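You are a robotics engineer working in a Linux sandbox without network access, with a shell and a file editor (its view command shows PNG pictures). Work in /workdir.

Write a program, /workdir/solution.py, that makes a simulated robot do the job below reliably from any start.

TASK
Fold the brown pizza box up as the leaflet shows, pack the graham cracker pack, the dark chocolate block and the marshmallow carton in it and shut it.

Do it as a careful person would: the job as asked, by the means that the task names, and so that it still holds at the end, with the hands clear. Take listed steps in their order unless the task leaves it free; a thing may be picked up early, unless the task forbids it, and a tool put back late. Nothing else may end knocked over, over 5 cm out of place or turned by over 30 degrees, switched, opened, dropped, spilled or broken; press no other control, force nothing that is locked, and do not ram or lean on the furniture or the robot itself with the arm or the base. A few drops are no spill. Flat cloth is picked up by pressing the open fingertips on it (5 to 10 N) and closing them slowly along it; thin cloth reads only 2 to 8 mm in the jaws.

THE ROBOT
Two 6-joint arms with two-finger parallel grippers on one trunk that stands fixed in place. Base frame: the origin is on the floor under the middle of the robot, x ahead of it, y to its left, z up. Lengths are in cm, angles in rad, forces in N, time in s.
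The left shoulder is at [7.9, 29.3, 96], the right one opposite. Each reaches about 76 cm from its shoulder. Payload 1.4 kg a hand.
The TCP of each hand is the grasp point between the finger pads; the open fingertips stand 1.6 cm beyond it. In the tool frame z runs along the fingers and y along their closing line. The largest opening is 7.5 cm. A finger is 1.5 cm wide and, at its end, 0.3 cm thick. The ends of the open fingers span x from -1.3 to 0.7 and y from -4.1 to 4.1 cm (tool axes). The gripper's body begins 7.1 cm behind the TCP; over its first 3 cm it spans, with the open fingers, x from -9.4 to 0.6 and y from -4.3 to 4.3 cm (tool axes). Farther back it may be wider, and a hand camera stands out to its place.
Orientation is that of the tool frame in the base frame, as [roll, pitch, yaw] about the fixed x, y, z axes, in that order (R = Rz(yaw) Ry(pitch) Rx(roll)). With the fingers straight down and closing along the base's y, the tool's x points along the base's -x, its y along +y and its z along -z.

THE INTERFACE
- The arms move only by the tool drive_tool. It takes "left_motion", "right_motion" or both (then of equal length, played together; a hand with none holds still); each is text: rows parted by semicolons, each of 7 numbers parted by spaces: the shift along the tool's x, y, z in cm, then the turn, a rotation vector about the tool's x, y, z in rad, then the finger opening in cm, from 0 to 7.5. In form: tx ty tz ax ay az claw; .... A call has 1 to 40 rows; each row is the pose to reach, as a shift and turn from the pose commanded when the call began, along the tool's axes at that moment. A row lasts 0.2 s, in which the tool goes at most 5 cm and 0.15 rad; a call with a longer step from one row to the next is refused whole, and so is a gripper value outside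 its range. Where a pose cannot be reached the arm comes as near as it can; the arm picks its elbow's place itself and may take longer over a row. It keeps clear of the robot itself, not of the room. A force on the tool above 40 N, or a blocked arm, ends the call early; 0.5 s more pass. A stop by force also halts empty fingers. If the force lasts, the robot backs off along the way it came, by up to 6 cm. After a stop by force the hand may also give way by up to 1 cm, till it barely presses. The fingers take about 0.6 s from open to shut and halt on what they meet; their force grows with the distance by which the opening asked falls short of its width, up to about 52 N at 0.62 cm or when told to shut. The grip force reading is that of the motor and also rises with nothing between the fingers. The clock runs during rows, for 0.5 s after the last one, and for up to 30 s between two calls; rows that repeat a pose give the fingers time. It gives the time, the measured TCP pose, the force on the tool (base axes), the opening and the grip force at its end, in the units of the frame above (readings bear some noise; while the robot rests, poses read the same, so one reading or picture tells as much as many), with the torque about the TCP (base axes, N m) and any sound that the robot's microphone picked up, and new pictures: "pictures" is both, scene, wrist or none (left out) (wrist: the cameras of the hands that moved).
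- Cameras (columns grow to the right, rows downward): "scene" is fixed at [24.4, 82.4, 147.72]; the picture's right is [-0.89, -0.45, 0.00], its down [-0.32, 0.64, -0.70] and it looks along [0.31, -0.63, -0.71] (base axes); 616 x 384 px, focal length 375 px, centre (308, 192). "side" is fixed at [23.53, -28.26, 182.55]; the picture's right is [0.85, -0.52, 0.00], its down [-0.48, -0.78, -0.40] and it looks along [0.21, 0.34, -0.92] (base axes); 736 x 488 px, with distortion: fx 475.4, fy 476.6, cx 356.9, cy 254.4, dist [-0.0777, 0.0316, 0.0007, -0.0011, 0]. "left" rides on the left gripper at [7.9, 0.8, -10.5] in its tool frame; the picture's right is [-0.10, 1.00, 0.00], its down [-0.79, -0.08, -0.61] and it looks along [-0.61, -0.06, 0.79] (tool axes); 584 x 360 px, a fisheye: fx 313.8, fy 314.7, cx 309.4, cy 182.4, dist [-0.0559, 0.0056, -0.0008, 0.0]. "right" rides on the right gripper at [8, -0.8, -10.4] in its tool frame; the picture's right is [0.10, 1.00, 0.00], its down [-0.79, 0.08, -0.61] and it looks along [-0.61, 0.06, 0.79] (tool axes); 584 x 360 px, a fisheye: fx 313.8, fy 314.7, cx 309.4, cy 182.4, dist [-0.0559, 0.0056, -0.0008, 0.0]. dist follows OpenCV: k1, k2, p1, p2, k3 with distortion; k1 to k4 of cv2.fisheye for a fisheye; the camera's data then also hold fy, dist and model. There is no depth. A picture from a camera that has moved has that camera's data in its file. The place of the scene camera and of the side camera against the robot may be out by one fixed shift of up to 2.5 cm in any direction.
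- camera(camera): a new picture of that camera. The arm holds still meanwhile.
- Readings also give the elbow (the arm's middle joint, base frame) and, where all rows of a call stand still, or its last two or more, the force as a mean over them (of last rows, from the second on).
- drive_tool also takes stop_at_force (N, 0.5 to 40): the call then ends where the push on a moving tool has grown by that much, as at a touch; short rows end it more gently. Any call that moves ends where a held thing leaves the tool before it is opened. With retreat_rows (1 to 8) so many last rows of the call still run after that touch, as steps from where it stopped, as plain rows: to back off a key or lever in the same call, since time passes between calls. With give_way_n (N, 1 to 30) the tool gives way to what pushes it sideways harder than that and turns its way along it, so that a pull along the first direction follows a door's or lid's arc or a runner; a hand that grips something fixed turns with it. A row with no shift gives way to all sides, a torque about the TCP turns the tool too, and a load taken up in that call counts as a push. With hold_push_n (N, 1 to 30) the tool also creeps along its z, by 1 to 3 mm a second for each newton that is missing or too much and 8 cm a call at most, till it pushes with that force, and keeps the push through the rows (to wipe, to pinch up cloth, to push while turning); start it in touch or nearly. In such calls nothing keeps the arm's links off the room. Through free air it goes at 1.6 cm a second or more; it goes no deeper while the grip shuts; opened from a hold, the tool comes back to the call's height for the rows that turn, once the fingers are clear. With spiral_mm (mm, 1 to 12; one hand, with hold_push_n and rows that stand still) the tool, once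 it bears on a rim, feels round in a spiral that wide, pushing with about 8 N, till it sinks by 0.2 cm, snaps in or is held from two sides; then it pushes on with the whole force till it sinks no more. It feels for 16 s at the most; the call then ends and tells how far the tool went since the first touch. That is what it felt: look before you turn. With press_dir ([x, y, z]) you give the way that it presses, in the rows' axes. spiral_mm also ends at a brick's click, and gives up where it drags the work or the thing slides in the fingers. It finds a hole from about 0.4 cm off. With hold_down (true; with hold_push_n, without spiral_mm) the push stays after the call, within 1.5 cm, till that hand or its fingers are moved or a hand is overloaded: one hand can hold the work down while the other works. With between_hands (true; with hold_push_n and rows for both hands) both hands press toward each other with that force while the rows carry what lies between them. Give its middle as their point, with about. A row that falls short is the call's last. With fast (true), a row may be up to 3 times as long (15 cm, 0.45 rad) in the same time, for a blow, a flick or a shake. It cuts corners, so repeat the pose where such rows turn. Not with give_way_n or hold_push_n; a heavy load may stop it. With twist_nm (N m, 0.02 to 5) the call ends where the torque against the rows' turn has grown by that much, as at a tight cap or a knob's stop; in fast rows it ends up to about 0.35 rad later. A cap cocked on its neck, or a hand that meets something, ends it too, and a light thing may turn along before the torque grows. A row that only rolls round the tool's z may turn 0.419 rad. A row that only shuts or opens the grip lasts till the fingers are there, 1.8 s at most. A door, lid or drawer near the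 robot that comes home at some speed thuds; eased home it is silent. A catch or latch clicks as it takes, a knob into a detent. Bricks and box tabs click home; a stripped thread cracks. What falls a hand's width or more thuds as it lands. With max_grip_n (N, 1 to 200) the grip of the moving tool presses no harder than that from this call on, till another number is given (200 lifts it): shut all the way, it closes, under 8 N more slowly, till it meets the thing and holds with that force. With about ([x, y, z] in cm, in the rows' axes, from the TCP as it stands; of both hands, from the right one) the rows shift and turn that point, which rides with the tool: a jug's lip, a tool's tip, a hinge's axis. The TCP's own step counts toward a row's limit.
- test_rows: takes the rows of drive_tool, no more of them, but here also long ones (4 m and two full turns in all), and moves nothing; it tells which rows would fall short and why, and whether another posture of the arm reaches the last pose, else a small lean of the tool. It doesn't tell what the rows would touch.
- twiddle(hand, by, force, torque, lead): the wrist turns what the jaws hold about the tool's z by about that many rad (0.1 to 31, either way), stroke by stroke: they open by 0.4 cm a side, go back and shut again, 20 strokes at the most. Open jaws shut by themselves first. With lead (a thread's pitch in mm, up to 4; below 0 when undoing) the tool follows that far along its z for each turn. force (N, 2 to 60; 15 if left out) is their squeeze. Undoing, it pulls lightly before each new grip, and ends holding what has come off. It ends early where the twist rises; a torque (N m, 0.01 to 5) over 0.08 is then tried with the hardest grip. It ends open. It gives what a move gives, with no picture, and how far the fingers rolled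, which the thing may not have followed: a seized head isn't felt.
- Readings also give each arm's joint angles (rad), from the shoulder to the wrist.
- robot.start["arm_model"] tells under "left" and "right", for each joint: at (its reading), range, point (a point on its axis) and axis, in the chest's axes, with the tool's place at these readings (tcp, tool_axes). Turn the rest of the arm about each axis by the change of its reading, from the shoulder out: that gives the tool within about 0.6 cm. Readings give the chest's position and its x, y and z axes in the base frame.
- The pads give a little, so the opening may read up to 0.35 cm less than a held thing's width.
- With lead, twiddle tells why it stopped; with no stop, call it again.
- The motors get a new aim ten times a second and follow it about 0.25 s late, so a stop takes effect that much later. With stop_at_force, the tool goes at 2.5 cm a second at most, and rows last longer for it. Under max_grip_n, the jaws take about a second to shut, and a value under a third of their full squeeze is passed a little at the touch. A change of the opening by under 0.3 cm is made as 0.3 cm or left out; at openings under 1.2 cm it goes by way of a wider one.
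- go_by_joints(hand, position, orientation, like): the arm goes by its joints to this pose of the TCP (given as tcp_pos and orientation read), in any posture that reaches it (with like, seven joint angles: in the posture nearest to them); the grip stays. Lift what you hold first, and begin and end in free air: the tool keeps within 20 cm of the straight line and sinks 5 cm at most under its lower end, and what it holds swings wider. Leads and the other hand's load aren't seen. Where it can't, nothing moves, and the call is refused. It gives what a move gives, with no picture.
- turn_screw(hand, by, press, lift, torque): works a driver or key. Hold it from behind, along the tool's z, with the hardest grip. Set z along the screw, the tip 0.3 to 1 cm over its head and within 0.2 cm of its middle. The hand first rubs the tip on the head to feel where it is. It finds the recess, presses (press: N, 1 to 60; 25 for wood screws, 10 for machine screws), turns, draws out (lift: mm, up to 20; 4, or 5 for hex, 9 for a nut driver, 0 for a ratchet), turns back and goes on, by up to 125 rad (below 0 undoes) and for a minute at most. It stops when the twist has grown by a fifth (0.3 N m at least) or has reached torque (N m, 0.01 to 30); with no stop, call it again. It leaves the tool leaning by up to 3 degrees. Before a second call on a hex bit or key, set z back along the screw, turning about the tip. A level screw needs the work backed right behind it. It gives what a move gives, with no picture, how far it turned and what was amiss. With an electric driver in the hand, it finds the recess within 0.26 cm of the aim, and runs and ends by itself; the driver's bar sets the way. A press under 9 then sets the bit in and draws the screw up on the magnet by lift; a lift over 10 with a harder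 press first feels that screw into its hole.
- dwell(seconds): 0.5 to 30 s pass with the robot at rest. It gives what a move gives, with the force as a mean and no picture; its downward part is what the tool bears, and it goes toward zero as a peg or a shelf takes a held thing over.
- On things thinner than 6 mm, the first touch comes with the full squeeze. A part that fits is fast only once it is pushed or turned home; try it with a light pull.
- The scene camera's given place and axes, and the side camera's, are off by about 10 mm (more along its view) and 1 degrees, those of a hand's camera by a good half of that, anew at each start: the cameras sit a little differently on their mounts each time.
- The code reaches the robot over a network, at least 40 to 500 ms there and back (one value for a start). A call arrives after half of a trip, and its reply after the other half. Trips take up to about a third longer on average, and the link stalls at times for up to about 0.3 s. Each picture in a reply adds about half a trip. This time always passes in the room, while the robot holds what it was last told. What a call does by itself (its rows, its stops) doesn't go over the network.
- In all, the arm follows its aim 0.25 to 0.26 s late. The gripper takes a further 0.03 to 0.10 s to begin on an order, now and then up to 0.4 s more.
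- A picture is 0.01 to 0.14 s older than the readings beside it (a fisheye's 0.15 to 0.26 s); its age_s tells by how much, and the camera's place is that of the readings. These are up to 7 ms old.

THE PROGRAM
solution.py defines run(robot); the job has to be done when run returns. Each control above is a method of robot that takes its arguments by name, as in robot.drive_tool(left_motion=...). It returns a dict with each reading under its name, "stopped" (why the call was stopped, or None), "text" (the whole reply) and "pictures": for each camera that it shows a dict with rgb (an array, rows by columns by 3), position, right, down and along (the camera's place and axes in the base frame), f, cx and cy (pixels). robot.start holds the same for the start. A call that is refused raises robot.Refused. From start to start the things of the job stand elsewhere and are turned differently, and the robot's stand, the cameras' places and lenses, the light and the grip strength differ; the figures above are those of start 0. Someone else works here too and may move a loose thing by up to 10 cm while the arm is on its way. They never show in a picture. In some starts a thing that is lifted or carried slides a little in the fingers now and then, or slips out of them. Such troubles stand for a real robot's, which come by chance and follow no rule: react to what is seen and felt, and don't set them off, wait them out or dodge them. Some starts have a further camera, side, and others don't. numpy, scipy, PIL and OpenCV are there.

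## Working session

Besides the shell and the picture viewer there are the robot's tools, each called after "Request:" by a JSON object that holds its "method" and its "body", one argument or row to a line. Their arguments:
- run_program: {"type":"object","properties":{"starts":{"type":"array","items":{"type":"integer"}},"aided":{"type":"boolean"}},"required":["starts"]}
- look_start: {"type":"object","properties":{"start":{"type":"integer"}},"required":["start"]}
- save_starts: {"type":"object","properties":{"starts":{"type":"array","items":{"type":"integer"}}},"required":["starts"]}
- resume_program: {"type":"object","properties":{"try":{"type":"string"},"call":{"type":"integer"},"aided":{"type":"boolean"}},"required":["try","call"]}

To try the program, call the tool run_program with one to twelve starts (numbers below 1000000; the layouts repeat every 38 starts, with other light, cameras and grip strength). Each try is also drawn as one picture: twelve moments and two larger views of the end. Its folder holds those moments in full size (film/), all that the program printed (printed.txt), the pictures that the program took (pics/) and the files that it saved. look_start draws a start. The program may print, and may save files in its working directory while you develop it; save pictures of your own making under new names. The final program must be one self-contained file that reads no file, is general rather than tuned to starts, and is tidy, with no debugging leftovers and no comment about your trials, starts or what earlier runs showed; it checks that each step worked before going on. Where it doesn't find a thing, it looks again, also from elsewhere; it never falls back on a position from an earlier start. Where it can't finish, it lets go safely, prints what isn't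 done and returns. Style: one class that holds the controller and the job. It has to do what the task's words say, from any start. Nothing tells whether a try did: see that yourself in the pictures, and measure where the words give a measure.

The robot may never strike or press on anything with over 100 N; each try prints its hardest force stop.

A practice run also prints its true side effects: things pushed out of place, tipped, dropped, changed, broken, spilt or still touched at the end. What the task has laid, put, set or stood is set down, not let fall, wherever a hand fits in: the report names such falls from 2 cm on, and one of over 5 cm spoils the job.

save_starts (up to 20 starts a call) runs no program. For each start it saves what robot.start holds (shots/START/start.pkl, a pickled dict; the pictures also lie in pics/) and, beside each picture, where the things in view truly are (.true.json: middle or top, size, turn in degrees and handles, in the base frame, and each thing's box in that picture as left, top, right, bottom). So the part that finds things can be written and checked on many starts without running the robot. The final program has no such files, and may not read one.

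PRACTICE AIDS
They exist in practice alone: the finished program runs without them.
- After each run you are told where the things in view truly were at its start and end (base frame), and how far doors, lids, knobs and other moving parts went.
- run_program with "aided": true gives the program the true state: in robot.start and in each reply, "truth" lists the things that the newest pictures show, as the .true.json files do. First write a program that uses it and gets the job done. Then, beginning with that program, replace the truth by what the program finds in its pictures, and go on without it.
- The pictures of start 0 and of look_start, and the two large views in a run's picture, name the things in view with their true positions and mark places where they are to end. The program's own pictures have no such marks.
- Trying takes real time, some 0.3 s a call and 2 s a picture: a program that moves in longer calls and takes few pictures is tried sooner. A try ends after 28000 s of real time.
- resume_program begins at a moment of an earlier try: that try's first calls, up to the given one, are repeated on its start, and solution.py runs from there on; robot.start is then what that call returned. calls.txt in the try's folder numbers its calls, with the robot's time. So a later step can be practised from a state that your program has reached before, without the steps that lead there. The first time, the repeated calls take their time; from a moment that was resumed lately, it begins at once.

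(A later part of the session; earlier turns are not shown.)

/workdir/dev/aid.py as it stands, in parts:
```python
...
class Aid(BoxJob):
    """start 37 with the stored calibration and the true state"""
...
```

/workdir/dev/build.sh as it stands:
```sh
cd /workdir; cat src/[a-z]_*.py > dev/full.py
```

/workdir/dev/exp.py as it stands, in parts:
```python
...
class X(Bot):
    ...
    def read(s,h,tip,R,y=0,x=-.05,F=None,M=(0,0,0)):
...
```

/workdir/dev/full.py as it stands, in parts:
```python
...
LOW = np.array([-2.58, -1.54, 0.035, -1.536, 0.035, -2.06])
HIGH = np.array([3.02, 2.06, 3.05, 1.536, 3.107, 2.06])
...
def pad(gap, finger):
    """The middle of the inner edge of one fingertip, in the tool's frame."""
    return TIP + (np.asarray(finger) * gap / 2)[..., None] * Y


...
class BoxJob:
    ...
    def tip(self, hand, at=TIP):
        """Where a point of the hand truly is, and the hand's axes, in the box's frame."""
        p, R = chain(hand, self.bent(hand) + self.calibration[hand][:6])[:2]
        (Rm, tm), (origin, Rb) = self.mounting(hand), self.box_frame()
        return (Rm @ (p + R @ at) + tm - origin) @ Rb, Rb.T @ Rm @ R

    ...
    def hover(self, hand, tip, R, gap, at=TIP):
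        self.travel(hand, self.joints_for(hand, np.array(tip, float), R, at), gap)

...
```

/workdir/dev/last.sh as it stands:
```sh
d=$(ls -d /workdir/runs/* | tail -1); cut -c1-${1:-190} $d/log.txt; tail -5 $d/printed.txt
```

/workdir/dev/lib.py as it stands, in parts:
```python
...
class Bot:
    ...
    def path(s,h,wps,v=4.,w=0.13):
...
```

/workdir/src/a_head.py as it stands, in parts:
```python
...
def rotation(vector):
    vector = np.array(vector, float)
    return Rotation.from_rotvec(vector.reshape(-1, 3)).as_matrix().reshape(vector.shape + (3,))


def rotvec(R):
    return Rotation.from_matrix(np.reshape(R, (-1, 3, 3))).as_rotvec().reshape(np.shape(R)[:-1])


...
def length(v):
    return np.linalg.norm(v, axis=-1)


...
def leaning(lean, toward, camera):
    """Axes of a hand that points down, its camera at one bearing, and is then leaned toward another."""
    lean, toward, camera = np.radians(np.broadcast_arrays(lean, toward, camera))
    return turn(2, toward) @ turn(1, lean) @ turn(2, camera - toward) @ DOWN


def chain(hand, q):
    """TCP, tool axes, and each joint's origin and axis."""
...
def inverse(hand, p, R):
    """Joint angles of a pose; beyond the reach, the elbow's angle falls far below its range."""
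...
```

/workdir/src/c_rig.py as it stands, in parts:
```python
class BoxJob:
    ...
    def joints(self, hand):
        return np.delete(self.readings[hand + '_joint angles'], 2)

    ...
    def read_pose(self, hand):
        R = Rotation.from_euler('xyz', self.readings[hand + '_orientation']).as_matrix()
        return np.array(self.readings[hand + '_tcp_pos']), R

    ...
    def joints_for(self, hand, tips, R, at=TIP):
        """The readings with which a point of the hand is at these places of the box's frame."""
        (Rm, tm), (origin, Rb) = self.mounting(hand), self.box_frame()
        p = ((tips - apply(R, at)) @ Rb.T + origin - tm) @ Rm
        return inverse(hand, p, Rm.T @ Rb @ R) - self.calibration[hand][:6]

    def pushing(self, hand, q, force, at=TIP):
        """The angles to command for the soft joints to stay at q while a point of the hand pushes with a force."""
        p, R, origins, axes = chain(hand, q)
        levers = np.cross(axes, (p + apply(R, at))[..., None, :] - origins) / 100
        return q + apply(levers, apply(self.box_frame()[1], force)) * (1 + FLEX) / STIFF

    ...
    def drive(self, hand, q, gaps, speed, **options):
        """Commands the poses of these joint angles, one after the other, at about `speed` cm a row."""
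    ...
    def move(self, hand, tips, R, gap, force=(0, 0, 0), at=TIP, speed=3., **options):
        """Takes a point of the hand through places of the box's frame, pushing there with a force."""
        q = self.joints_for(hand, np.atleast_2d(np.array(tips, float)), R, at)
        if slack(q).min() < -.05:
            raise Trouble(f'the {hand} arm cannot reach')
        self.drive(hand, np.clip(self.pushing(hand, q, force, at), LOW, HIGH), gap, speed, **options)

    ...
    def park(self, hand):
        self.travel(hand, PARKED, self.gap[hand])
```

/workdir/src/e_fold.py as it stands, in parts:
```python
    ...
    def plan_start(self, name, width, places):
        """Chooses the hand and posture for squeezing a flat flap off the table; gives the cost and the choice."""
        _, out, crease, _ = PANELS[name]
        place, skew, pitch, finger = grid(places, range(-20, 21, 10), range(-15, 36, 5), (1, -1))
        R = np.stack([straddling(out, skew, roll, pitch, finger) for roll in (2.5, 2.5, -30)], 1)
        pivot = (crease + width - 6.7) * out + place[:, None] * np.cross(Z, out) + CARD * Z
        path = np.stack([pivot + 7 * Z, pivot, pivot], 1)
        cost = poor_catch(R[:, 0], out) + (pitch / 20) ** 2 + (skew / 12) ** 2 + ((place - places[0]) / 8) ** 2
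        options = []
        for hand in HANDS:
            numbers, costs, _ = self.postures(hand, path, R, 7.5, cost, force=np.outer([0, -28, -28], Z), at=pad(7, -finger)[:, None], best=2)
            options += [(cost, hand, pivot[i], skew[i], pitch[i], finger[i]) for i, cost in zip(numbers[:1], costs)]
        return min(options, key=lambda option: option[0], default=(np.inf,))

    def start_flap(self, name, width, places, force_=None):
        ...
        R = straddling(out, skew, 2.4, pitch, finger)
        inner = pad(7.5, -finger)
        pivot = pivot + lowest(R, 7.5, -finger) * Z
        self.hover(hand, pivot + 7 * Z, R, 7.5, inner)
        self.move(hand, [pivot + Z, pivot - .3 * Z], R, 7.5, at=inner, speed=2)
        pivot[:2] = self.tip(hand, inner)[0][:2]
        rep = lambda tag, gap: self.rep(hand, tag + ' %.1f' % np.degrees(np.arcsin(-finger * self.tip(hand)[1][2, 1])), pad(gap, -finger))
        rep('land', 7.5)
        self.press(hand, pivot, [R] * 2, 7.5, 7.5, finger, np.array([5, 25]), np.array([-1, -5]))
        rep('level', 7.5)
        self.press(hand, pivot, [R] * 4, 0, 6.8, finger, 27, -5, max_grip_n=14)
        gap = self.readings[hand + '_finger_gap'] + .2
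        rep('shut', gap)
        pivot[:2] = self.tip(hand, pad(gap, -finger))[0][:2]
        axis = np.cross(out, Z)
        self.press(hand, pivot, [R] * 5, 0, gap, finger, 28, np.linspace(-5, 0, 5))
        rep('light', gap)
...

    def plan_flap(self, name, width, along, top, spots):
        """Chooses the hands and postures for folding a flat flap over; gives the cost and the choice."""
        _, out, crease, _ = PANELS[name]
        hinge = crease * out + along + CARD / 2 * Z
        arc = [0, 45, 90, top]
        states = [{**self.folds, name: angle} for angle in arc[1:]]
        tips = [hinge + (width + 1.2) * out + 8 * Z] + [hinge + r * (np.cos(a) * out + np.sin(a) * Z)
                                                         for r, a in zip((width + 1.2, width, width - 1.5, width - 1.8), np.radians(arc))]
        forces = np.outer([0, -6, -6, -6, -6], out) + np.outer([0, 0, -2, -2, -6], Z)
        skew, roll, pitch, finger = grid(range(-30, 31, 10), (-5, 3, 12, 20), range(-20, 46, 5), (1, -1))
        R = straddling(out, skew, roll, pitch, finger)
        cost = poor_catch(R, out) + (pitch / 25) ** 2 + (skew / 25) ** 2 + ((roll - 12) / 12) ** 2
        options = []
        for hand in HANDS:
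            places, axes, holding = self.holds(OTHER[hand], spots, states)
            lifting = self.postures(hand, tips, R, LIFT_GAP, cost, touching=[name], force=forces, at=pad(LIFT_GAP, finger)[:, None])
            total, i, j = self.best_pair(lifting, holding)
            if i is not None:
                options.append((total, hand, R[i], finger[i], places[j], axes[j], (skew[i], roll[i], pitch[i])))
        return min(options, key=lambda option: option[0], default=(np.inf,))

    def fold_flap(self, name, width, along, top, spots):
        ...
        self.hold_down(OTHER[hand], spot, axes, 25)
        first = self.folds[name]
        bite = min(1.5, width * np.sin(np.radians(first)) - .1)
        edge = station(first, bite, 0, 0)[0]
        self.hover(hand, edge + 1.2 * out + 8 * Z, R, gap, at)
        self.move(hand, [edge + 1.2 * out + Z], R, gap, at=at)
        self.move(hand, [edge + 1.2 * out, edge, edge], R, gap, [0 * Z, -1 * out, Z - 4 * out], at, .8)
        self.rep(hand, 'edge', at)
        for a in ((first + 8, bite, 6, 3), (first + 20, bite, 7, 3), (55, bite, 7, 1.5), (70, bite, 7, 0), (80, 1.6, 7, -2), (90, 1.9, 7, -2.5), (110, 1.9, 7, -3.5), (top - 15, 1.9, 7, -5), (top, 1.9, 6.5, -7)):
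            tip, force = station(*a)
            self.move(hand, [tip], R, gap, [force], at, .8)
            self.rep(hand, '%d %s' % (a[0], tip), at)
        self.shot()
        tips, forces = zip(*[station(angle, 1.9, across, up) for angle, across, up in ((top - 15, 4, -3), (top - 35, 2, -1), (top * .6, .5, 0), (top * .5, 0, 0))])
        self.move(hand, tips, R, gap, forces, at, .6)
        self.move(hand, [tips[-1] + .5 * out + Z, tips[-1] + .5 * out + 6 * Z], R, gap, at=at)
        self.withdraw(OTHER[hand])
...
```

Request:
{"method": "run_program", "body": {
  "starts": [37],
  "aided": true
}}

```text
start 37: the program crashed; ended at 113 s after 51 calls; force stops 0; side effects: none; picture: runs/030_start37/film.png
truly, at the start (base frame, cm): brown pizza box middle [46.6, 2.2, 74.1], turned 2.0 degrees; graham cracker pack middle [22.1, -27.0, 75.1], turned -92.0 degrees; brown pizza box inside top [46.6, 2.4, 74.3], turned 2.0 degrees; dark chocolate block middle [40.6, -22.0, 74.8], turned -162.0 degrees; marshmallow carton middle [40.9, -37.2, 75.3], turned -142.0 degrees; brown pizza box left side middle [35.2, 1.8, 74.1], turned to -0.0 degrees (shut 90.0, open 0.0); brown pizza box left front ear middle [35.6, -9.9, 74.1], turned to -0.0 degrees (shut 90.0, open 0.0); brown pizza box left back ear middle [34.9, 13.6, 74.1], turned to 0.0 degrees (shut 90.0, open 0.0); brown pizza box front wall middle [47.0, -9.7, 74.1], turned to -0.0 degrees (shut 90.0, open 0.0); brown pizza box wall top middle [47.1, -12.8, 74.1], turned to -0.0 degrees (shut 90.0, open 0.0); brown pizza box inner wall middle [47.2, -15.9, 74.1], turned to -0.0 degrees (shut 90.0, open 0.0); brown pizza box back wall middle [46.3, 14.1, 74.1], turned to -0.0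 degrees (shut 90.0, open 0.0); brown pizza box left lid wing middle [35.6, 25.5, 74.1], turned to 0.0 degrees (shut 90.0, open 0.0); brown pizza box right side middle [58.1, 2.5, 74.1], turned to -0.0 degrees (shut 90.0, open 0.0); brown pizza box right front ear middle [58.4, -9.2, 74.1], turned to -0.0 degrees (shut 90.0, open 0.0); brown pizza box lid middle [46.0, 25.5, 74.1], turned to 0.0 degrees (shut 90.0, open 0.0)
truly, at the end (base frame, cm): brown pizza box middle [38.0, 10.3, 74.2], turned 0.0 degrees; graham cracker pack middle [22.1, -27.0, 75.1], turned -92.0 degrees; brown pizza box inside top [38.0, 10.4, 74.3], turned 0.0 degrees; dark chocolate block middle [40.6, -22.0, 74.8], turned -163.0 degrees; marshmallow carton middle [40.9, -37.2, 75.3], turned -142.0 degrees; brown pizza box right side middle [49.4, 10.2, 74.6], turned to 9.0 degrees (shut 90.0, open 0.0); brown pizza box right back ear middle [49.4, 21.9, 74.6], turned to 0.1 degrees (shut 90.0, open 0.0); brown pizza box right front ear middle [49.3, -1.6, 74.6], turned to 0.0 degrees (shut 90.0, open 0.0); brown pizza box back wall middle [38.1, 22.2, 74.2], turned to -0.0 degrees (shut 90.0, open 0.0); brown pizza box front wall middle [37.9, -1.7, 74.2], turned to -0.0 degrees (shut 90.0, open 0.0); brown pizza box wall top middle [37.9, -4.7, 74.1], turned to 0.0 degrees (shut 90.0, open 0.0); brown pizza box left side middle [28.7, 10.3, 76.8], turned to 77.0 degrees (shut 90.0, open 0.0); brown pizza box inner wall middle [37.8, -7.8, 74.1], turned to -0.0 degrees (shut 90.0, open 0.0); brown pizza box left back ear middle [28.7, 22.1, 76.8], turned to -1.1 degrees (shut 90.0, open 0.0); brown pizza box left front ear middle [28.6, -1.4, 76.8], turned to -1.1 degrees (shut 90.0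, open 0.0); brown pizza box right lid wing middle [48.5, 33.9, 74.2], turned to 0.0 degrees (shut 90.0, open 0.0)
truly, parts that move: brown pizza box left side turns from 90 (shut) to 0 (open) degrees: -0 at the start, -0 to 139.1 on the way, 77 at the end; brown pizza box left front ear turns from 90 (shut) to 0 (open) degrees: -0 at the start, -8.8 to -0 on the way, -1.1 at the end; brown pizza box left back ear turns from 90 (shut) to 0 (open) degrees: 0 at the start, -8.8 to 0 on the way, -1.1 at the end; brown pizza box front wall turns from 90 (shut) to 0 (open) degrees: -0 at the start, -0 to -0 on the way, -0 at the end; brown pizza box wall top turns from 90 (shut) to 0 (open) degrees: -0 at the start, -0 to -0 on the way, 0 at the end; brown pizza box inner wall turns from 90 (shut) to 0 (open) degrees: -0 at the start, -0 to -0 on the way, -0 at the end; brown pizza box back wall turns from 90 (shut) to 0 (open) degrees: -0 at the start, -0 to -0 on the way, -0 at the end; brown pizza box left lid wing turns from 90 (shut) to 0 (open) degrees: 0 at the start, 0 to 0 on the way, 0 at the end
Traceback (most recent call last):
  File "solution.py", line 11, in run
    b.start_flap('far side',5.5,(0,-4,4));b.sync()
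    ~~~~~~~~~~~~^^^^^^^^^^^^^^^^^^^^^^^^^
  File "/workdir/dev/full.py", line 531, in start_flap
    self.press(hand, pivot, rotation(np.outer(np.radians(rolls), axis)) @ R, 0, gap, finger, 28, np.interp(rolls, [0, 12, 25], [0, 2.5, 3]))
    ~~~~~~~~~~^^^^^^^^^^^^^^^^^^^^^^^^^^^^^^^^^^^^^^^^^^^^^^^^^^^^^^^^^^^^^^^^^^^^^^^^^^^^^^^^^^^^^^^^^^^^^^^^^^^^^^^^^^^^^^^^^^^^^^^^^^^^^^
  File "/workdir/dev/full.py", line 545, in press
    self.drive(hand, np.clip(aim, LOW, HIGH), order, .7, **options)
    ~~~~~~~~~~^^^^^^^^^^^^^^^^^^^^^^^^^^^^^^^^^^^^^^^^^^^^^^^^^^^^^
  File "/workdir/dev/aid.py", line 37, in drive
    try: BoxJob.drive(s,h,q,*a,**k)
         ~~~~~~~~~~~~^^^^^^^^^^^^^^
  File "/workdir/dev/full.py", line 442, in drive
    raise Trouble(f'the {hand} arm stopped: {reply["stopped"] or "out of reach"}')
full.Trouble: the left arm stopped: stopped in row 3 (left hand): the arm was blocked (hand on something outside); the commanded pose is now the measured one
```

```bash
cd /workdir; bash dev/last.sh
```

```text
near side start 0.8 right [-7.45 -4.    0.3 ] 0.0 10.0 1.0
r land 2.7 at [-7.4 -3.9  0.5] F 0 0 3 g7.5 | 46.6 2.2 y2 t0 
r level 1.5 at [-7.6 -3.6  0.1] F 7 3 27 g7.5 | 46.6 2.2 y2 t0 
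r shut 1.3 at [-7.7 -3.8  0. ] F 0 1 30 g6.8 | 46.5 2.1 y2 t0 
r light 1.6 at [-7.9 -3.6  0.1] F 2 1 25 g6.7 | 46.5 2.1 y2 t0 
r roll -8.6 at [-7.6 -3.8  0.4] F -2 2 25 g6.6 | 46.5 2.1 y2 t0 ns=12
r roll -16.4 at [-7.5 -3.8  0.4] F 2 4 25 g6.5 | 46.5 2.1 y2 t0 ns=22
r roll -22.7 at [-7.6 -3.8  0.4] F -1 2 25 g6.3 | 46.5 2.1 y2 t0 ns=29
r roll -30.8 at [-8.3 -3.9  0.3] F -4 -1 24 g5.1 | 46.5 2.1 y2 t0 ns=32
r back at [-11.7  -3.9   1.5] F 2 2 24 g5.1 | 46.5 2.1 y2 t0 ns=23
r left at [-11.5  -3.7   8.5] F 5 3 -2 g7.5 | 46.7 2.2 y2 t0 ns=10
near side cost 4.3 right 1.0 [10. 20. 25.] [4.  3.  0.3] [-0.21  0.37  0.91] [-0.98 -0.04 -0.21]
r edge at [-14.3  -0.1   0.8] F -6 -1 1 g5.0 | 46.7 2.2 y2 t0 ns=10
r 18 [-13.93   0.     1.31] at [-14.2  -0.2   1.4] F -7 -2 -4 g5.1 | 46.7 2.2 y2 t0 ns=17
r 30 [-13.46   0.     2.31] at [-13.7  -0.2   2.4] F -9 -3 -2 g5.1 | 46.7 2.2 y2 t0 ns=30
r 55 [-11.85   0.     3.96] at [-10.3   0.1   4.7] F -5 0 -3 g5.0 | 46.7 2.2 y2 t0 ns=74
r 70 [-10.63   0.     4.55] at [-9.   0.1  5.1] F -8 -3 -2 g5.0 | 46.7 2.2 y2 t0 ns=91
r 80 [-9.66  0.    4.01] at [-7.3  0.2  4.9] F -3 1 0 g5.0 | 46.7 2.2 y2 t0 ns=109
r 90 [-9.05  0.    3.75] at [-6.8  0.2  4.6] F -5 -1 2 g5.0 | 46.7 2.2 y2 t0 ns=117
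r 110 [-7.84  0.    3.69] at [-5.9  0.2  4.1] F -5 0 -1 g5.0 | 46.7 2.2 y2 t0 ns=130
r 120 [-7.28  0.    3.52] at [-5.4  0.2  4. ] F -7 -2 4 g5.0 | 46.7 2.2 y2 t0 ns=135 nfe=-1 nbe=-1
r 135 [-6.46  0.    3.05] at [-5.1  0.3  3.7] F -8 -1 6 g5.0 | 46.7 2.2 y2 t0 ns=139 nfe=-8 nbe=-8
r done at [-8.8  0.3 10. ] F -1 -1 -1 g5.0 | 46.7 2.2 y2 t0 ns=77 nfe=-1 nbe=-1
shift 0.0 left 0.0 -90.0 0.0
l gripped at [-8.8 -0.1  3.1] F 4 -4 -1 g1.7 | 47.0 2.2 y2 t0 ns=78 nfe=-1 nbe=-1
l moved at [-17.5   8.6   3.2] F 2 -2 0 g0.3 | 37.8 10.3 y-1 t0 ns=88 nfe=-1 nbe=-1
l left at [-9.4  0.2  9.7] F -1 2 -2 g4.5 | 37.7 10.3 y-1 t0 ns=77 nfe=-1 nbe=-1
far side start 0.2 left [7.45 0.   0.3 ] 0.0 10.0 1.0
l land 1.9 at [ 7.7 -0.   0.5] F -2 1 0 g7.5 | 37.7 10.3 y-1 t0 ns=77 nfe=-1 nbe=-1
l level 2.7 at [7.3 0.1 0.5] F -3 0 31 g7.5 | 37.7 10.3 y-1 t0 ns=77 nfe=-1 nbe=-1
l shut 3.3 at [7.3 0.2 0.4] F -1 0 33 g6.3 | 37.8 10.3 y-1 t0 ns=77 nfe=-1 nbe=-1
l light 1.2 at [ 7.6 -0.1  0.8] F -2 0 29 g6.3 | 37.8 10.3 y-1 t0 ns=77 fs=2 nfe=-1 nbe=-1
l roll -11.2 at [ 7.8 -0.1  0.7] F -1 0 25 g6.3 | 37.8 10.3 y-1 t0 ns=77 fs=16 nfe=-1 nbe=-1
l roll -19.0 at [7.9 0.1 0.6] F 0 -1 26 g6.2 | 37.9 10.3 y-1 t0 ns=77 fs=25 nfe=-1 nbe=-1
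l roll -26.5 at [8.4 0.1 0.5] F 0 -1 22 g5.3 | 37.8 10.3 y-1 t0 ns=77 fs=29 nfe=-1 nbe=-1
   >> stops so far: 1
   >> stopped in row 3 (left hand): the arm was blocked (hand on something outside); the commanded pose is now the measured one
l STOP at [11.3  0.   1.7] F 1 -1 -1 g3.7 | 38.0 10.3 y0 t0 ns=77 fs=9 nfe=-1 nbe=-1
q left [ 0.    0.11  0.08  0.26 -0.08  0.05]
    try: BoxJob.drive(s,h,q,*a,**k)
         ~~~~~~~~~~~~^^^^^^^^^^^^^^
  File "/workdir/dev/full.py", line 442, in drive
    raise Trouble(f'the {hand} arm stopped: {reply["stopped"] or "out of reach"}')
full.Trouble: the left arm stopped: stopped in row 3 (left hand): the arm was blocked (hand on something outside); the commanded pose is now the measured one
```

```bash
cd /workdir; python3 - <<'E'
p='src/e_fold.py';s=open(p).read()
a=s.index("        self.press(hand, pivot, [R] * 2, 7.5, 7.5");b=s.index("    def plan_flap")
s=s[:a]+'''        self.press(hand, pivot, [R] * 2, 7.5, 7.5, finger, np.outer([-5, -25], Z), [-1, -5])
        self.press(hand, pivot, [R] * 4, 0, 6.7, finger, -27 * Z, -5, max_grip_n=13)
        gap = self.readings[hand + '_finger_gap'] + .2
        rep('shut', gap)
        pivot[:2] = self.tip(hand, pad(gap, -finger))[0][:2]
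        rolls = np.array([0, 0, 0, 0, 2, 6, 12, 20, 27, 23, 19.])
        axes = rotation(np.outer(np.radians(rolls), np.cross(out, Z))) @ R
        self.press(hand, pivot, axes[:9], 0, gap, finger, (-28 * Z - np.outer(np.minimum(rolls / 4, 5), out))[:9], [-4, -3, -2, -1, 0, 1.5, 2.5, 3, 3, 2, .5][:9])
        rep('top', gap)
        self.press(hand, pivot, axes[9:], 0, gap, finger, (-28 * Z - np.outer(np.minimum(rolls / 4, 5), out))[9:], [2, .5])
        rep('back', gap)
        self.press(hand, pivot, axes[[-1] * 3], 7.5, 7.5, finger, np.outer([-25, -20, 0], Z), 0, max_grip_n=200)
        self.move(hand, [pivot + Z, pivot + 7 * Z], axes[-1], 7.5, at=inner)
        self.rep(hand, 'left')

    def press(self, hand, pivot, R, order, gap, finger, force, lift, **options):
        """Presses with one fingertip, at the pivot, while the other, the outer one, lifts."""
        inner, outer = pad(gap, -finger), pad(gap, finger)
        q = self.joints_for(hand, pivot, np.array(R), inner)
        aim = self.pushing(hand, q, force, inner) + self.pushing(hand, q, np.outer(lift, Z), outer) - q
        self.drive(hand, np.clip(aim, LOW, HIGH), order, .8, **options)

'''+s[b:]
s=s.replace("(2.5, 2.5, -30)","(2.5, 2.5, -25)")
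s=s.replace("((first + 8, bite, 6, 3), (first + 20, bite, 7, 3), (55, bite, 7, 1.5), (70, bite, 7, 0), (80, 1.6, 7, -2), (90, 1.9, 7, -2.5), (110, 1.9, 7, -3.5), (top - 15, 1.9, 7, -5), (top, 1.9, 6.5, -7))","((first + 8, bite, 6, 3), (first + 20, bite, 6.5, 2.5), (55, bite, 5.5, 1), (70, 1.5, 5, -1), (80, 2.2, 5.5, -4), (90, 2.2, 5.5, -4), (110, 1.9, 5.5, -4), (top - 15, 1.9, 6, -5), (top, 1.9, 6, -7))")
open(p,'w').write(s)
E
bash dev/build.sh
```

```text
(no output)
```

Request:
{"method": "run_program", "body": {
  "starts": [37],
  "aided": true
}}

```text
start 37: the program crashed; ended at 42 s after 16 calls; force stops 0; side effects: snack box is still touched; picture: runs/031_start37/film.png
truly, at the start (base frame, cm): brown pizza box middle [46.6, 2.2, 74.1], turned 2.0 degrees; graham cracker pack middle [22.1, -27.0, 75.1], turned -92.0 degrees; brown pizza box inside top [46.6, 2.4, 74.3], turned 2.0 degrees; dark chocolate block middle [40.6, -22.0, 74.8], turned -162.0 degrees; marshmallow carton middle [40.9, -37.2, 75.3], turned -142.0 degrees; brown pizza box left side middle [35.2, 1.8, 74.1], turned to -0.0 degrees (shut 90.0, open 0.0); brown pizza box left front ear middle [35.6, -9.9, 74.1], turned to -0.0 degrees (shut 90.0, open 0.0); brown pizza box left back ear middle [34.9, 13.6, 74.1], turned to 0.0 degrees (shut 90.0, open 0.0); brown pizza box front wall middle [47.0, -9.7, 74.1], turned to -0.0 degrees (shut 90.0, open 0.0); brown pizza box wall top middle [47.1, -12.8, 74.1], turned to -0.0 degrees (shut 90.0, open 0.0); brown pizza box inner wall middle [47.2, -15.9, 74.1], turned to -0.0 degrees (shut 90.0, open 0.0); brown pizza box back wall middle [46.3, 14.1, 74.1], turned to -0.0 degrees (shut 90.0, open 0.0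); brown pizza box left lid wing middle [35.6, 25.5, 74.1], turned to 0.0 degrees (shut 90.0, open 0.0); brown pizza box right side middle [58.1, 2.5, 74.1], turned to -0.0 degrees (shut 90.0, open 0.0); brown pizza box right front ear middle [58.4, -9.2, 74.1], turned to -0.0 degrees (shut 90.0, open 0.0); brown pizza box lid middle [46.0, 25.5, 74.1], turned to 0.0 degrees (shut 90.0, open 0.0)
truly, at the end (base frame, cm): brown pizza box middle [46.5, 2.3, 74.1], turned 2.0 degrees; graham cracker pack middle [22.1, -27.0, 75.1], turned -92.0 degrees; brown pizza box inside top [46.5, 2.4, 74.3], turned 2.0 degrees; dark chocolate block middle [40.6, -22.0, 74.8], turned -162.0 degrees; marshmallow carton middle [40.9, -37.2, 75.3], turned -142.0 degrees; brown pizza box right side middle [57.9, 2.6, 74.2], turned to 0.0 degrees (shut 90.0, open 0.0); brown pizza box right front ear middle [58.2, -9.2, 74.2], turned to 0.0 degrees (shut 90.0, open 0.0); brown pizza box front wall middle [46.8, -9.7, 74.2], turned to 0.0 degrees (shut 90.0, open 0.0); brown pizza box right back ear middle [57.5, 14.4, 74.2], turned to 0.0 degrees (shut 90.0, open 0.0); brown pizza box back wall middle [46.1, 14.2, 74.1], turned to -0.0 degrees (shut 90.0, open 0.0); brown pizza box wall top middle [46.9, -12.7, 74.2], turned to -0.0 degrees (shut 90.0, open 0.0); brown pizza box left side middle [35.1, 1.9, 74.7], turned to 11.0 degrees (shut 90.0, open 0.0); brown pizza box inner wall middle [47.0, -15.8, 74.2], turned to 0.0 degrees (shut 90.0, open 0.0); brown pizza box left front ear middle [35.5, -9.8, 74.7], turned to 0.0 degrees (shut 90.0, open 0.0); leaflet middle [72.5, 8.0, 87.3], turned -83.0 degrees; brown pizza box left back ear middle [34.8, 13.7, 74.7], turned to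 0.0 degrees (shut 90.0, open 0.0)
truly, parts that move: brown pizza box left side turns from 90 (shut) to 0 (open) degrees: -0 at the start, -0 to 29.9 on the way, 11 at the end; brown pizza box left front ear turns from 90 (shut) to 0 (open) degrees: -0 at the start, -0 to -0 on the way, 0 at the end; brown pizza box left back ear turns from 90 (shut) to 0 (open) degrees: 0 at the start, 0 to 0 on the way, 0 at the end; brown pizza box front wall turns from 90 (shut) to 0 (open) degrees: -0 at the start, -0 to -0 on the way, 0 at the end; brown pizza box wall top turns from 90 (shut) to 0 (open) degrees: -0 at the start, -0 to -0 on the way, -0 at the end; brown pizza box inner wall turns from 90 (shut) to 0 (open) degrees: -0 at the start, -0 to -0 on the way, 0 at the end; brown pizza box back wall turns from 90 (shut) to 0 (open) degrees: -0 at the start, -0 to -0 on the way, -0 at the end; brown pizza box left lid wing turns from 90 (shut) to 0 (open) degrees: 0 at the start, 0 to 0 on the way, 0 at the end
Traceback (most recent call last):
  File "solution.py", line 8, in run
    b.fold_flap('near side',5.5,0*Y,135,[(3,0,0),(6,0,.3),(4,3,.5),(4,-3,.5)]);b.sync()
    ~~~~~~~~~~~^^^^^^^^^^^^^^^^^^^^^^^^^^^^^^^^^^^^^^^^^^^^^^^^^^^^^^^^^^^^^^^
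  File "/workdir/dev/full.py", line 581, in fold_flap
    self.hold_down(OTHER[hand], spot, axes, 25)
    ~~~~~~~~~~~~~~^^^^^^^^^^^^^^^^^^^^^^^^^^^^^
  File "/workdir/dev/full.py", line 487, in hold_down
    self.move(hand, [tip] * 2, R, 0, np.outer([.2, 1], -force * Z), speed=1.5)
    ~~~~~~~~~^^^^^^^^^^^^^^^^^^^^^^^^^^^^^^^^^^^^^^^^^^^^^^^^^^^^^^^^^^^^^^^^^
  File "/workdir/dev/full.py", line 451, in move
    self.drive(hand, np.clip(self.pushing(hand, q, force, at), LOW, HIGH), gap, speed, **options)
    ~~~~~~~~~~^^^^^^^^^^^^^^^^^^^^^^^^^^^^^^^^^^^^^^^^^^^^^^^^^^^^^^^^^^^^^^^^^^^^^^^^^^^^^^^^^^^
  File "/workdir/dev/aid.py", line 37, in drive
    try: BoxJob.drive(s,h,q,*a,**k)
         ~~~~~~~~~~~~^^^^^^^^^^^^^^
  File "/workdir/dev/full.py", line 442, in drive
    raise Trouble(f'the {hand} arm stopped: {reply["stopped"] or "out of reach"}')
full.Trouble: the right arm stopped: stopped in row 13 (right hand): the arm was blocked (hand on something outside); the commanded pose is now the measured one
```

```bash
cd /workdir; bash dev/last.sh; tail -1 $(ls -d runs/* | tail -1)/calls.txt
```

```text
near side start 0.3 right [-7.45  0.    0.3 ] 0.0 10.0 1.0
r land 2.7 at [-7.5  0.1  0.5] F -1 -2 3 g7.5 | 46.6 2.2 y2 t0 
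r shut 1.4 at [-7.8  0.3  0.1] F 0 1 30 g6.7 | 46.5 2.2 y2 t0 
r top -23.5 at [-7.5 -0.   0.6] F -5 1 25 g6.3 | 46.5 2.2 y2 t0 ns=30
r back -16.6 at [-7.7 -0.   0.5] F -1 3 28 g6.4 | 46.5 2.2 y2 t0 ns=21
r left at [-11.5  -0.    8. ] F 0 1 -1 g7.5 | 46.5 2.1 y2 t0 ns=11
near side cost 2.6 left -1.0 [10. 20. 25.] [6.  0.  0.3] [-0.1  -0.56  0.82] [-0.47 -0.7  -0.54]
   >> stops so far: 1
   >> stopped in row 13 (right hand): the arm was blocked (hand on something outside); the commanded pose is now the measured one
r STOP at [6.  0.3 0.6] F -4 -2 3 g0.0 | 46.5 2.3 y2 t0 ns=11
q left [-0.    0.19  0.09  0.22  0.17 -0.02]
    try: BoxJob.drive(s,h,q,*a,**k)
         ~~~~~~~~~~~~^^^^^^^^^^^^^^
  File "/workdir/dev/full.py", line 442, in drive
    raise Trouble(f'the {hand} arm stopped: {reply["stopped"] or "out of reach"}')
full.Trouble: the right arm stopped: stopped in row 13 (right hand): the arm was blocked (hand on something outside); the commanded pose is now the measured one
16 41.7 s drive_tool
```

```bash
cd /workdir; cat > solution.py <<'E'
import sys
sys.path.insert(0,'/workdir/dev')
from aid import *
def run(robot):
    b=Aid(robot);h='right';b.park('left')
    def lag():
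        p,R=b.read_pose(h);pa,Ra=b.aim[h];return '%.1f cm %.2f rad'%(length(p-pa),length(rotvec(R.T@Ra))),(inverse(h,pa,Ra)-b.joints(h)).round(2),b.readings[h+'_wrist_force']
    for tip,R,Fs in ((np.array([6,0,.6]),leaning(35,-100,-120),(10,16,19,22,25,28,31)),(np.array([-10,-5,.6]),leaning(45,-100,-100),(10,16,20,24,28,32,35))):
        b.hover(h,tip+7*Z,R,0);b.move(h,[tip-.3*Z],R,0)
        try:
            for F in Fs: b.move(h,[tip],R,0,[-F*Z],speed=1.5);print(F,*lag())
        except Trouble: b.aim[h]=b.read_pose(h)
        b.move(h,[tip+7*Z],R,0)
E
python3 - <<'E'
import sys;sys.path.insert(0,'/workdir/dev')
from aid import *
D=pickle.load(open('/workdir/runs/029_start37/load.pkl','rb'))
print([(round(float(length(chain('right',d['aim'])[0]-d['pose'][0])),1)) for d in D])
E
```

```text
[0.2, 0.9, 3.0, 6.5, 4.8, 9.4, 5.8, 8.4, 1.9, 0.3, 0.2, 1.1, 4.5, 10.0, 6.8, 13.5, 8.5, 12.6, 2.8, 0.5, 0.3, 0.9, 3.1, 7.0, 7.3, 8.6, 6.1, 8.6, 2.1, 0.6]
```

Request:
{"method": "run_program", "body": {
  "starts": [37],
  "aided": true
}}

```text
start 37: the program ran to its end; ended at 31 s after 19 calls; force stops 0; side effects: none; picture: runs/032_start37/film.png
truly, at the start (base frame, cm): brown pizza box middle [46.6, 2.2, 74.1], turned 2.0 degrees; graham cracker pack middle [22.1, -27.0, 75.1], turned -92.0 degrees; brown pizza box inside top [46.6, 2.4, 74.3], turned 2.0 degrees; dark chocolate block middle [40.6, -22.0, 74.8], turned -162.0 degrees; marshmallow carton middle [40.9, -37.2, 75.3], turned -142.0 degrees; brown pizza box left side middle [35.2, 1.8, 74.1], turned to -0.0 degrees (shut 90.0, open 0.0); brown pizza box left front ear middle [35.6, -9.9, 74.1], turned to -0.0 degrees (shut 90.0, open 0.0); brown pizza box left back ear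 middle [34.9, 13.6, 74.1], turned to 0.0 degrees (shut 90.0, open 0.0); brown pizza box front wall middle [47.0, -9.7, 74.1], turned to -0.0 degrees (shut 90.0, open 0.0); brown pizza box wall top middle [47.1, -12.8, 74.1], turned to -0.0 degrees (shut 90.0, open 0.0); brown pizza box inner wall middle [47.2, -15.9, 74.1], turned to -0.0 degrees (shut 90.0, open 0.0); brown pizza box back wall middle [46.3, 14.1, 74.1], turned to -0.0 degrees (shut 90.0, open 0.0); brown pizza box left lid wing middle [35.6, 25.5, 74.1], turned to 0.0 degrees (shut 90.0, open 0.0); brown pizza box right side middle [58.1, 2.5, 74.1], turned to -0.0 degrees (shut 90.0, open 0.0); brown pizza box right front ear middle [58.4, -9.2, 74.1], turned to -0.0 degrees (shut 90.0, open 0.0); brown pizza box lid middle [46.0, 25.5, 74.1], turned to 0.0 degrees (shut 90.0, open 0.0)
truly, at the end (base frame, cm): brown pizza box middle [46.8, 2.5, 74.2], turned 2.0 degrees; graham cracker pack middle [22.1, -27.0, 75.1], turned -92.0 degrees; brown pizza box inside top [46.8, 2.7, 74.3], turned 2.0 degrees; dark chocolate block middle [40.6, -22.0, 74.8], turned -162.0 degrees; marshmallow carton middle [40.9, -37.2, 75.3], turned -142.0 degrees; brown pizza box left front ear middle [35.8, -9.6, 74.2], turned to 0.3 degrees (shut 90.0, open 0.0); brown pizza box left side middle [35.4, 2.2, 74.2], turned to -0.0 degrees (shut 90.0, open 0.0); brown pizza box front wall middle [47.2, -9.4, 74.2], turned to 0.0 degrees (shut 90.0, open 0.0); brown pizza box wall top middle [47.3, -12.5, 74.2], turned to -0.0 degrees (shut 90.0, open 0.0); brown pizza box inner wall middle [47.4, -15.5, 74.2], turned to -0.0 degrees (shut 90.0, open 0.0); brown pizza box left back ear middle [35.1, 13.9, 74.2],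 turned to 0.0 degrees (shut 90.0, open 0.0); brown pizza box back wall middle [46.4, 14.4, 74.2], turned to -0.0 degrees (shut 90.0, open 0.0); brown pizza box right front ear middle [58.6, -8.9, 74.2], turned to 0.0 degrees (shut 90.0, open 0.0); brown pizza box right side middle [58.2, 2.9, 74.2], turned to 0.0 degrees (shut 90.0, open 0.0); brown pizza box right back ear middle [57.8, 14.6, 74.2], turned to 0.0 degrees (shut 90.0, open 0.0); brown pizza box left lid wing middle [35.7, 25.8, 74.2], turned to 0.0 degrees (shut 90.0, open 0.0)
truly, parts that move: brown pizza box left side turns from 90 (shut) to 0 (open) degrees: -0 at the start, -0 to -0 on the way, -0 at the end; brown pizza box left front ear turns from 90 (shut) to 0 (open) degrees: -0 at the start, -0 to 0.3 on the way, 0.3 at the end; brown pizza box left back ear turns from 90 (shut) to 0 (open) degrees: 0 at the start, 0 to 0 on the way, 0 at the end; brown pizza box front wall turns from 90 (shut) to 0 (open) degrees: -0 at the start, -0 to -0 on the way, 0 at the end; brown pizza box wall top turns from 90 (shut) to 0 (open) degrees: -0 at the start, -0 to -0 on the way, -0 at the end; brown pizza box inner wall turns from 90 (shut) to 0 (open) degrees: -0 at the start, -0 to -0 on the way, -0 at the end; brown pizza box back wall turns from 90 (shut) to 0 (open) degrees: -0 at the start, -0 to -0 on the way, -0 at the end; brown pizza box left lid wing turns from 90 (shut) to 0 (open) degrees: 0 at the start, 0 to 0 on the way, 0 at the end
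```

```bash
cd /workdir; bash dev/last.sh
```

```text
10 7.1 cm 0.20 rad [-0.    0.07  0.03  0.08  0.06 -0.01] [6.7, 2.1, 11.1]
16 11.1 cm 0.30 rad [-0.    0.11  0.06  0.12  0.1  -0.01] [-4.2, -0.5, 16.6]
19 13.0 cm 0.36 rad [-0.    0.14  0.07  0.15  0.12 -0.01] [2.6, 2.0, 18.9]
   >> stops so far: 1
   >> stopped in row 2 (right hand): the arm was blocked (hand on something outside); the commanded pose is now the measured one
r STOP at [6.1 0.3 0.7] F -4 -1 1 g0.0 | 46.7 2.3 y2 t0 
q left [-0.    0.17  0.08  0.19  0.16 -0.02]
   >> stops so far: 1
   >> stops so far: 1
   >> stops so far: 1
   >> stops so far: 1
10 6.0 cm 0.19 rad [-0.    0.06  0.03  0.08  0.05  0.  ] [0.3, 0.0, 12.0]
   >> stops so far: 1
16 9.5 cm 0.30 rad [-0.    0.09  0.06  0.14  0.09  0.01] [0.4, 1.4, 16.2]
   >> stops so far: 1
20 11.8 cm 0.39 rad [-0.01  0.11  0.06  0.2   0.11  0.01] [2.2, 3.5, 20.7]
   >> stops so far: 2
   >> stopped in row 2 (right hand): the arm was blocked (hand on something outside); the commanded pose is now the measured one
r STOP at [-10.1  -4.8   1. ] F 0 -1 3 g0.0 | 46.8 2.5 y2 t0 
q left [-0.01  0.14  0.08  0.29  0.17  0.01]
   >> stops so far: 2
```

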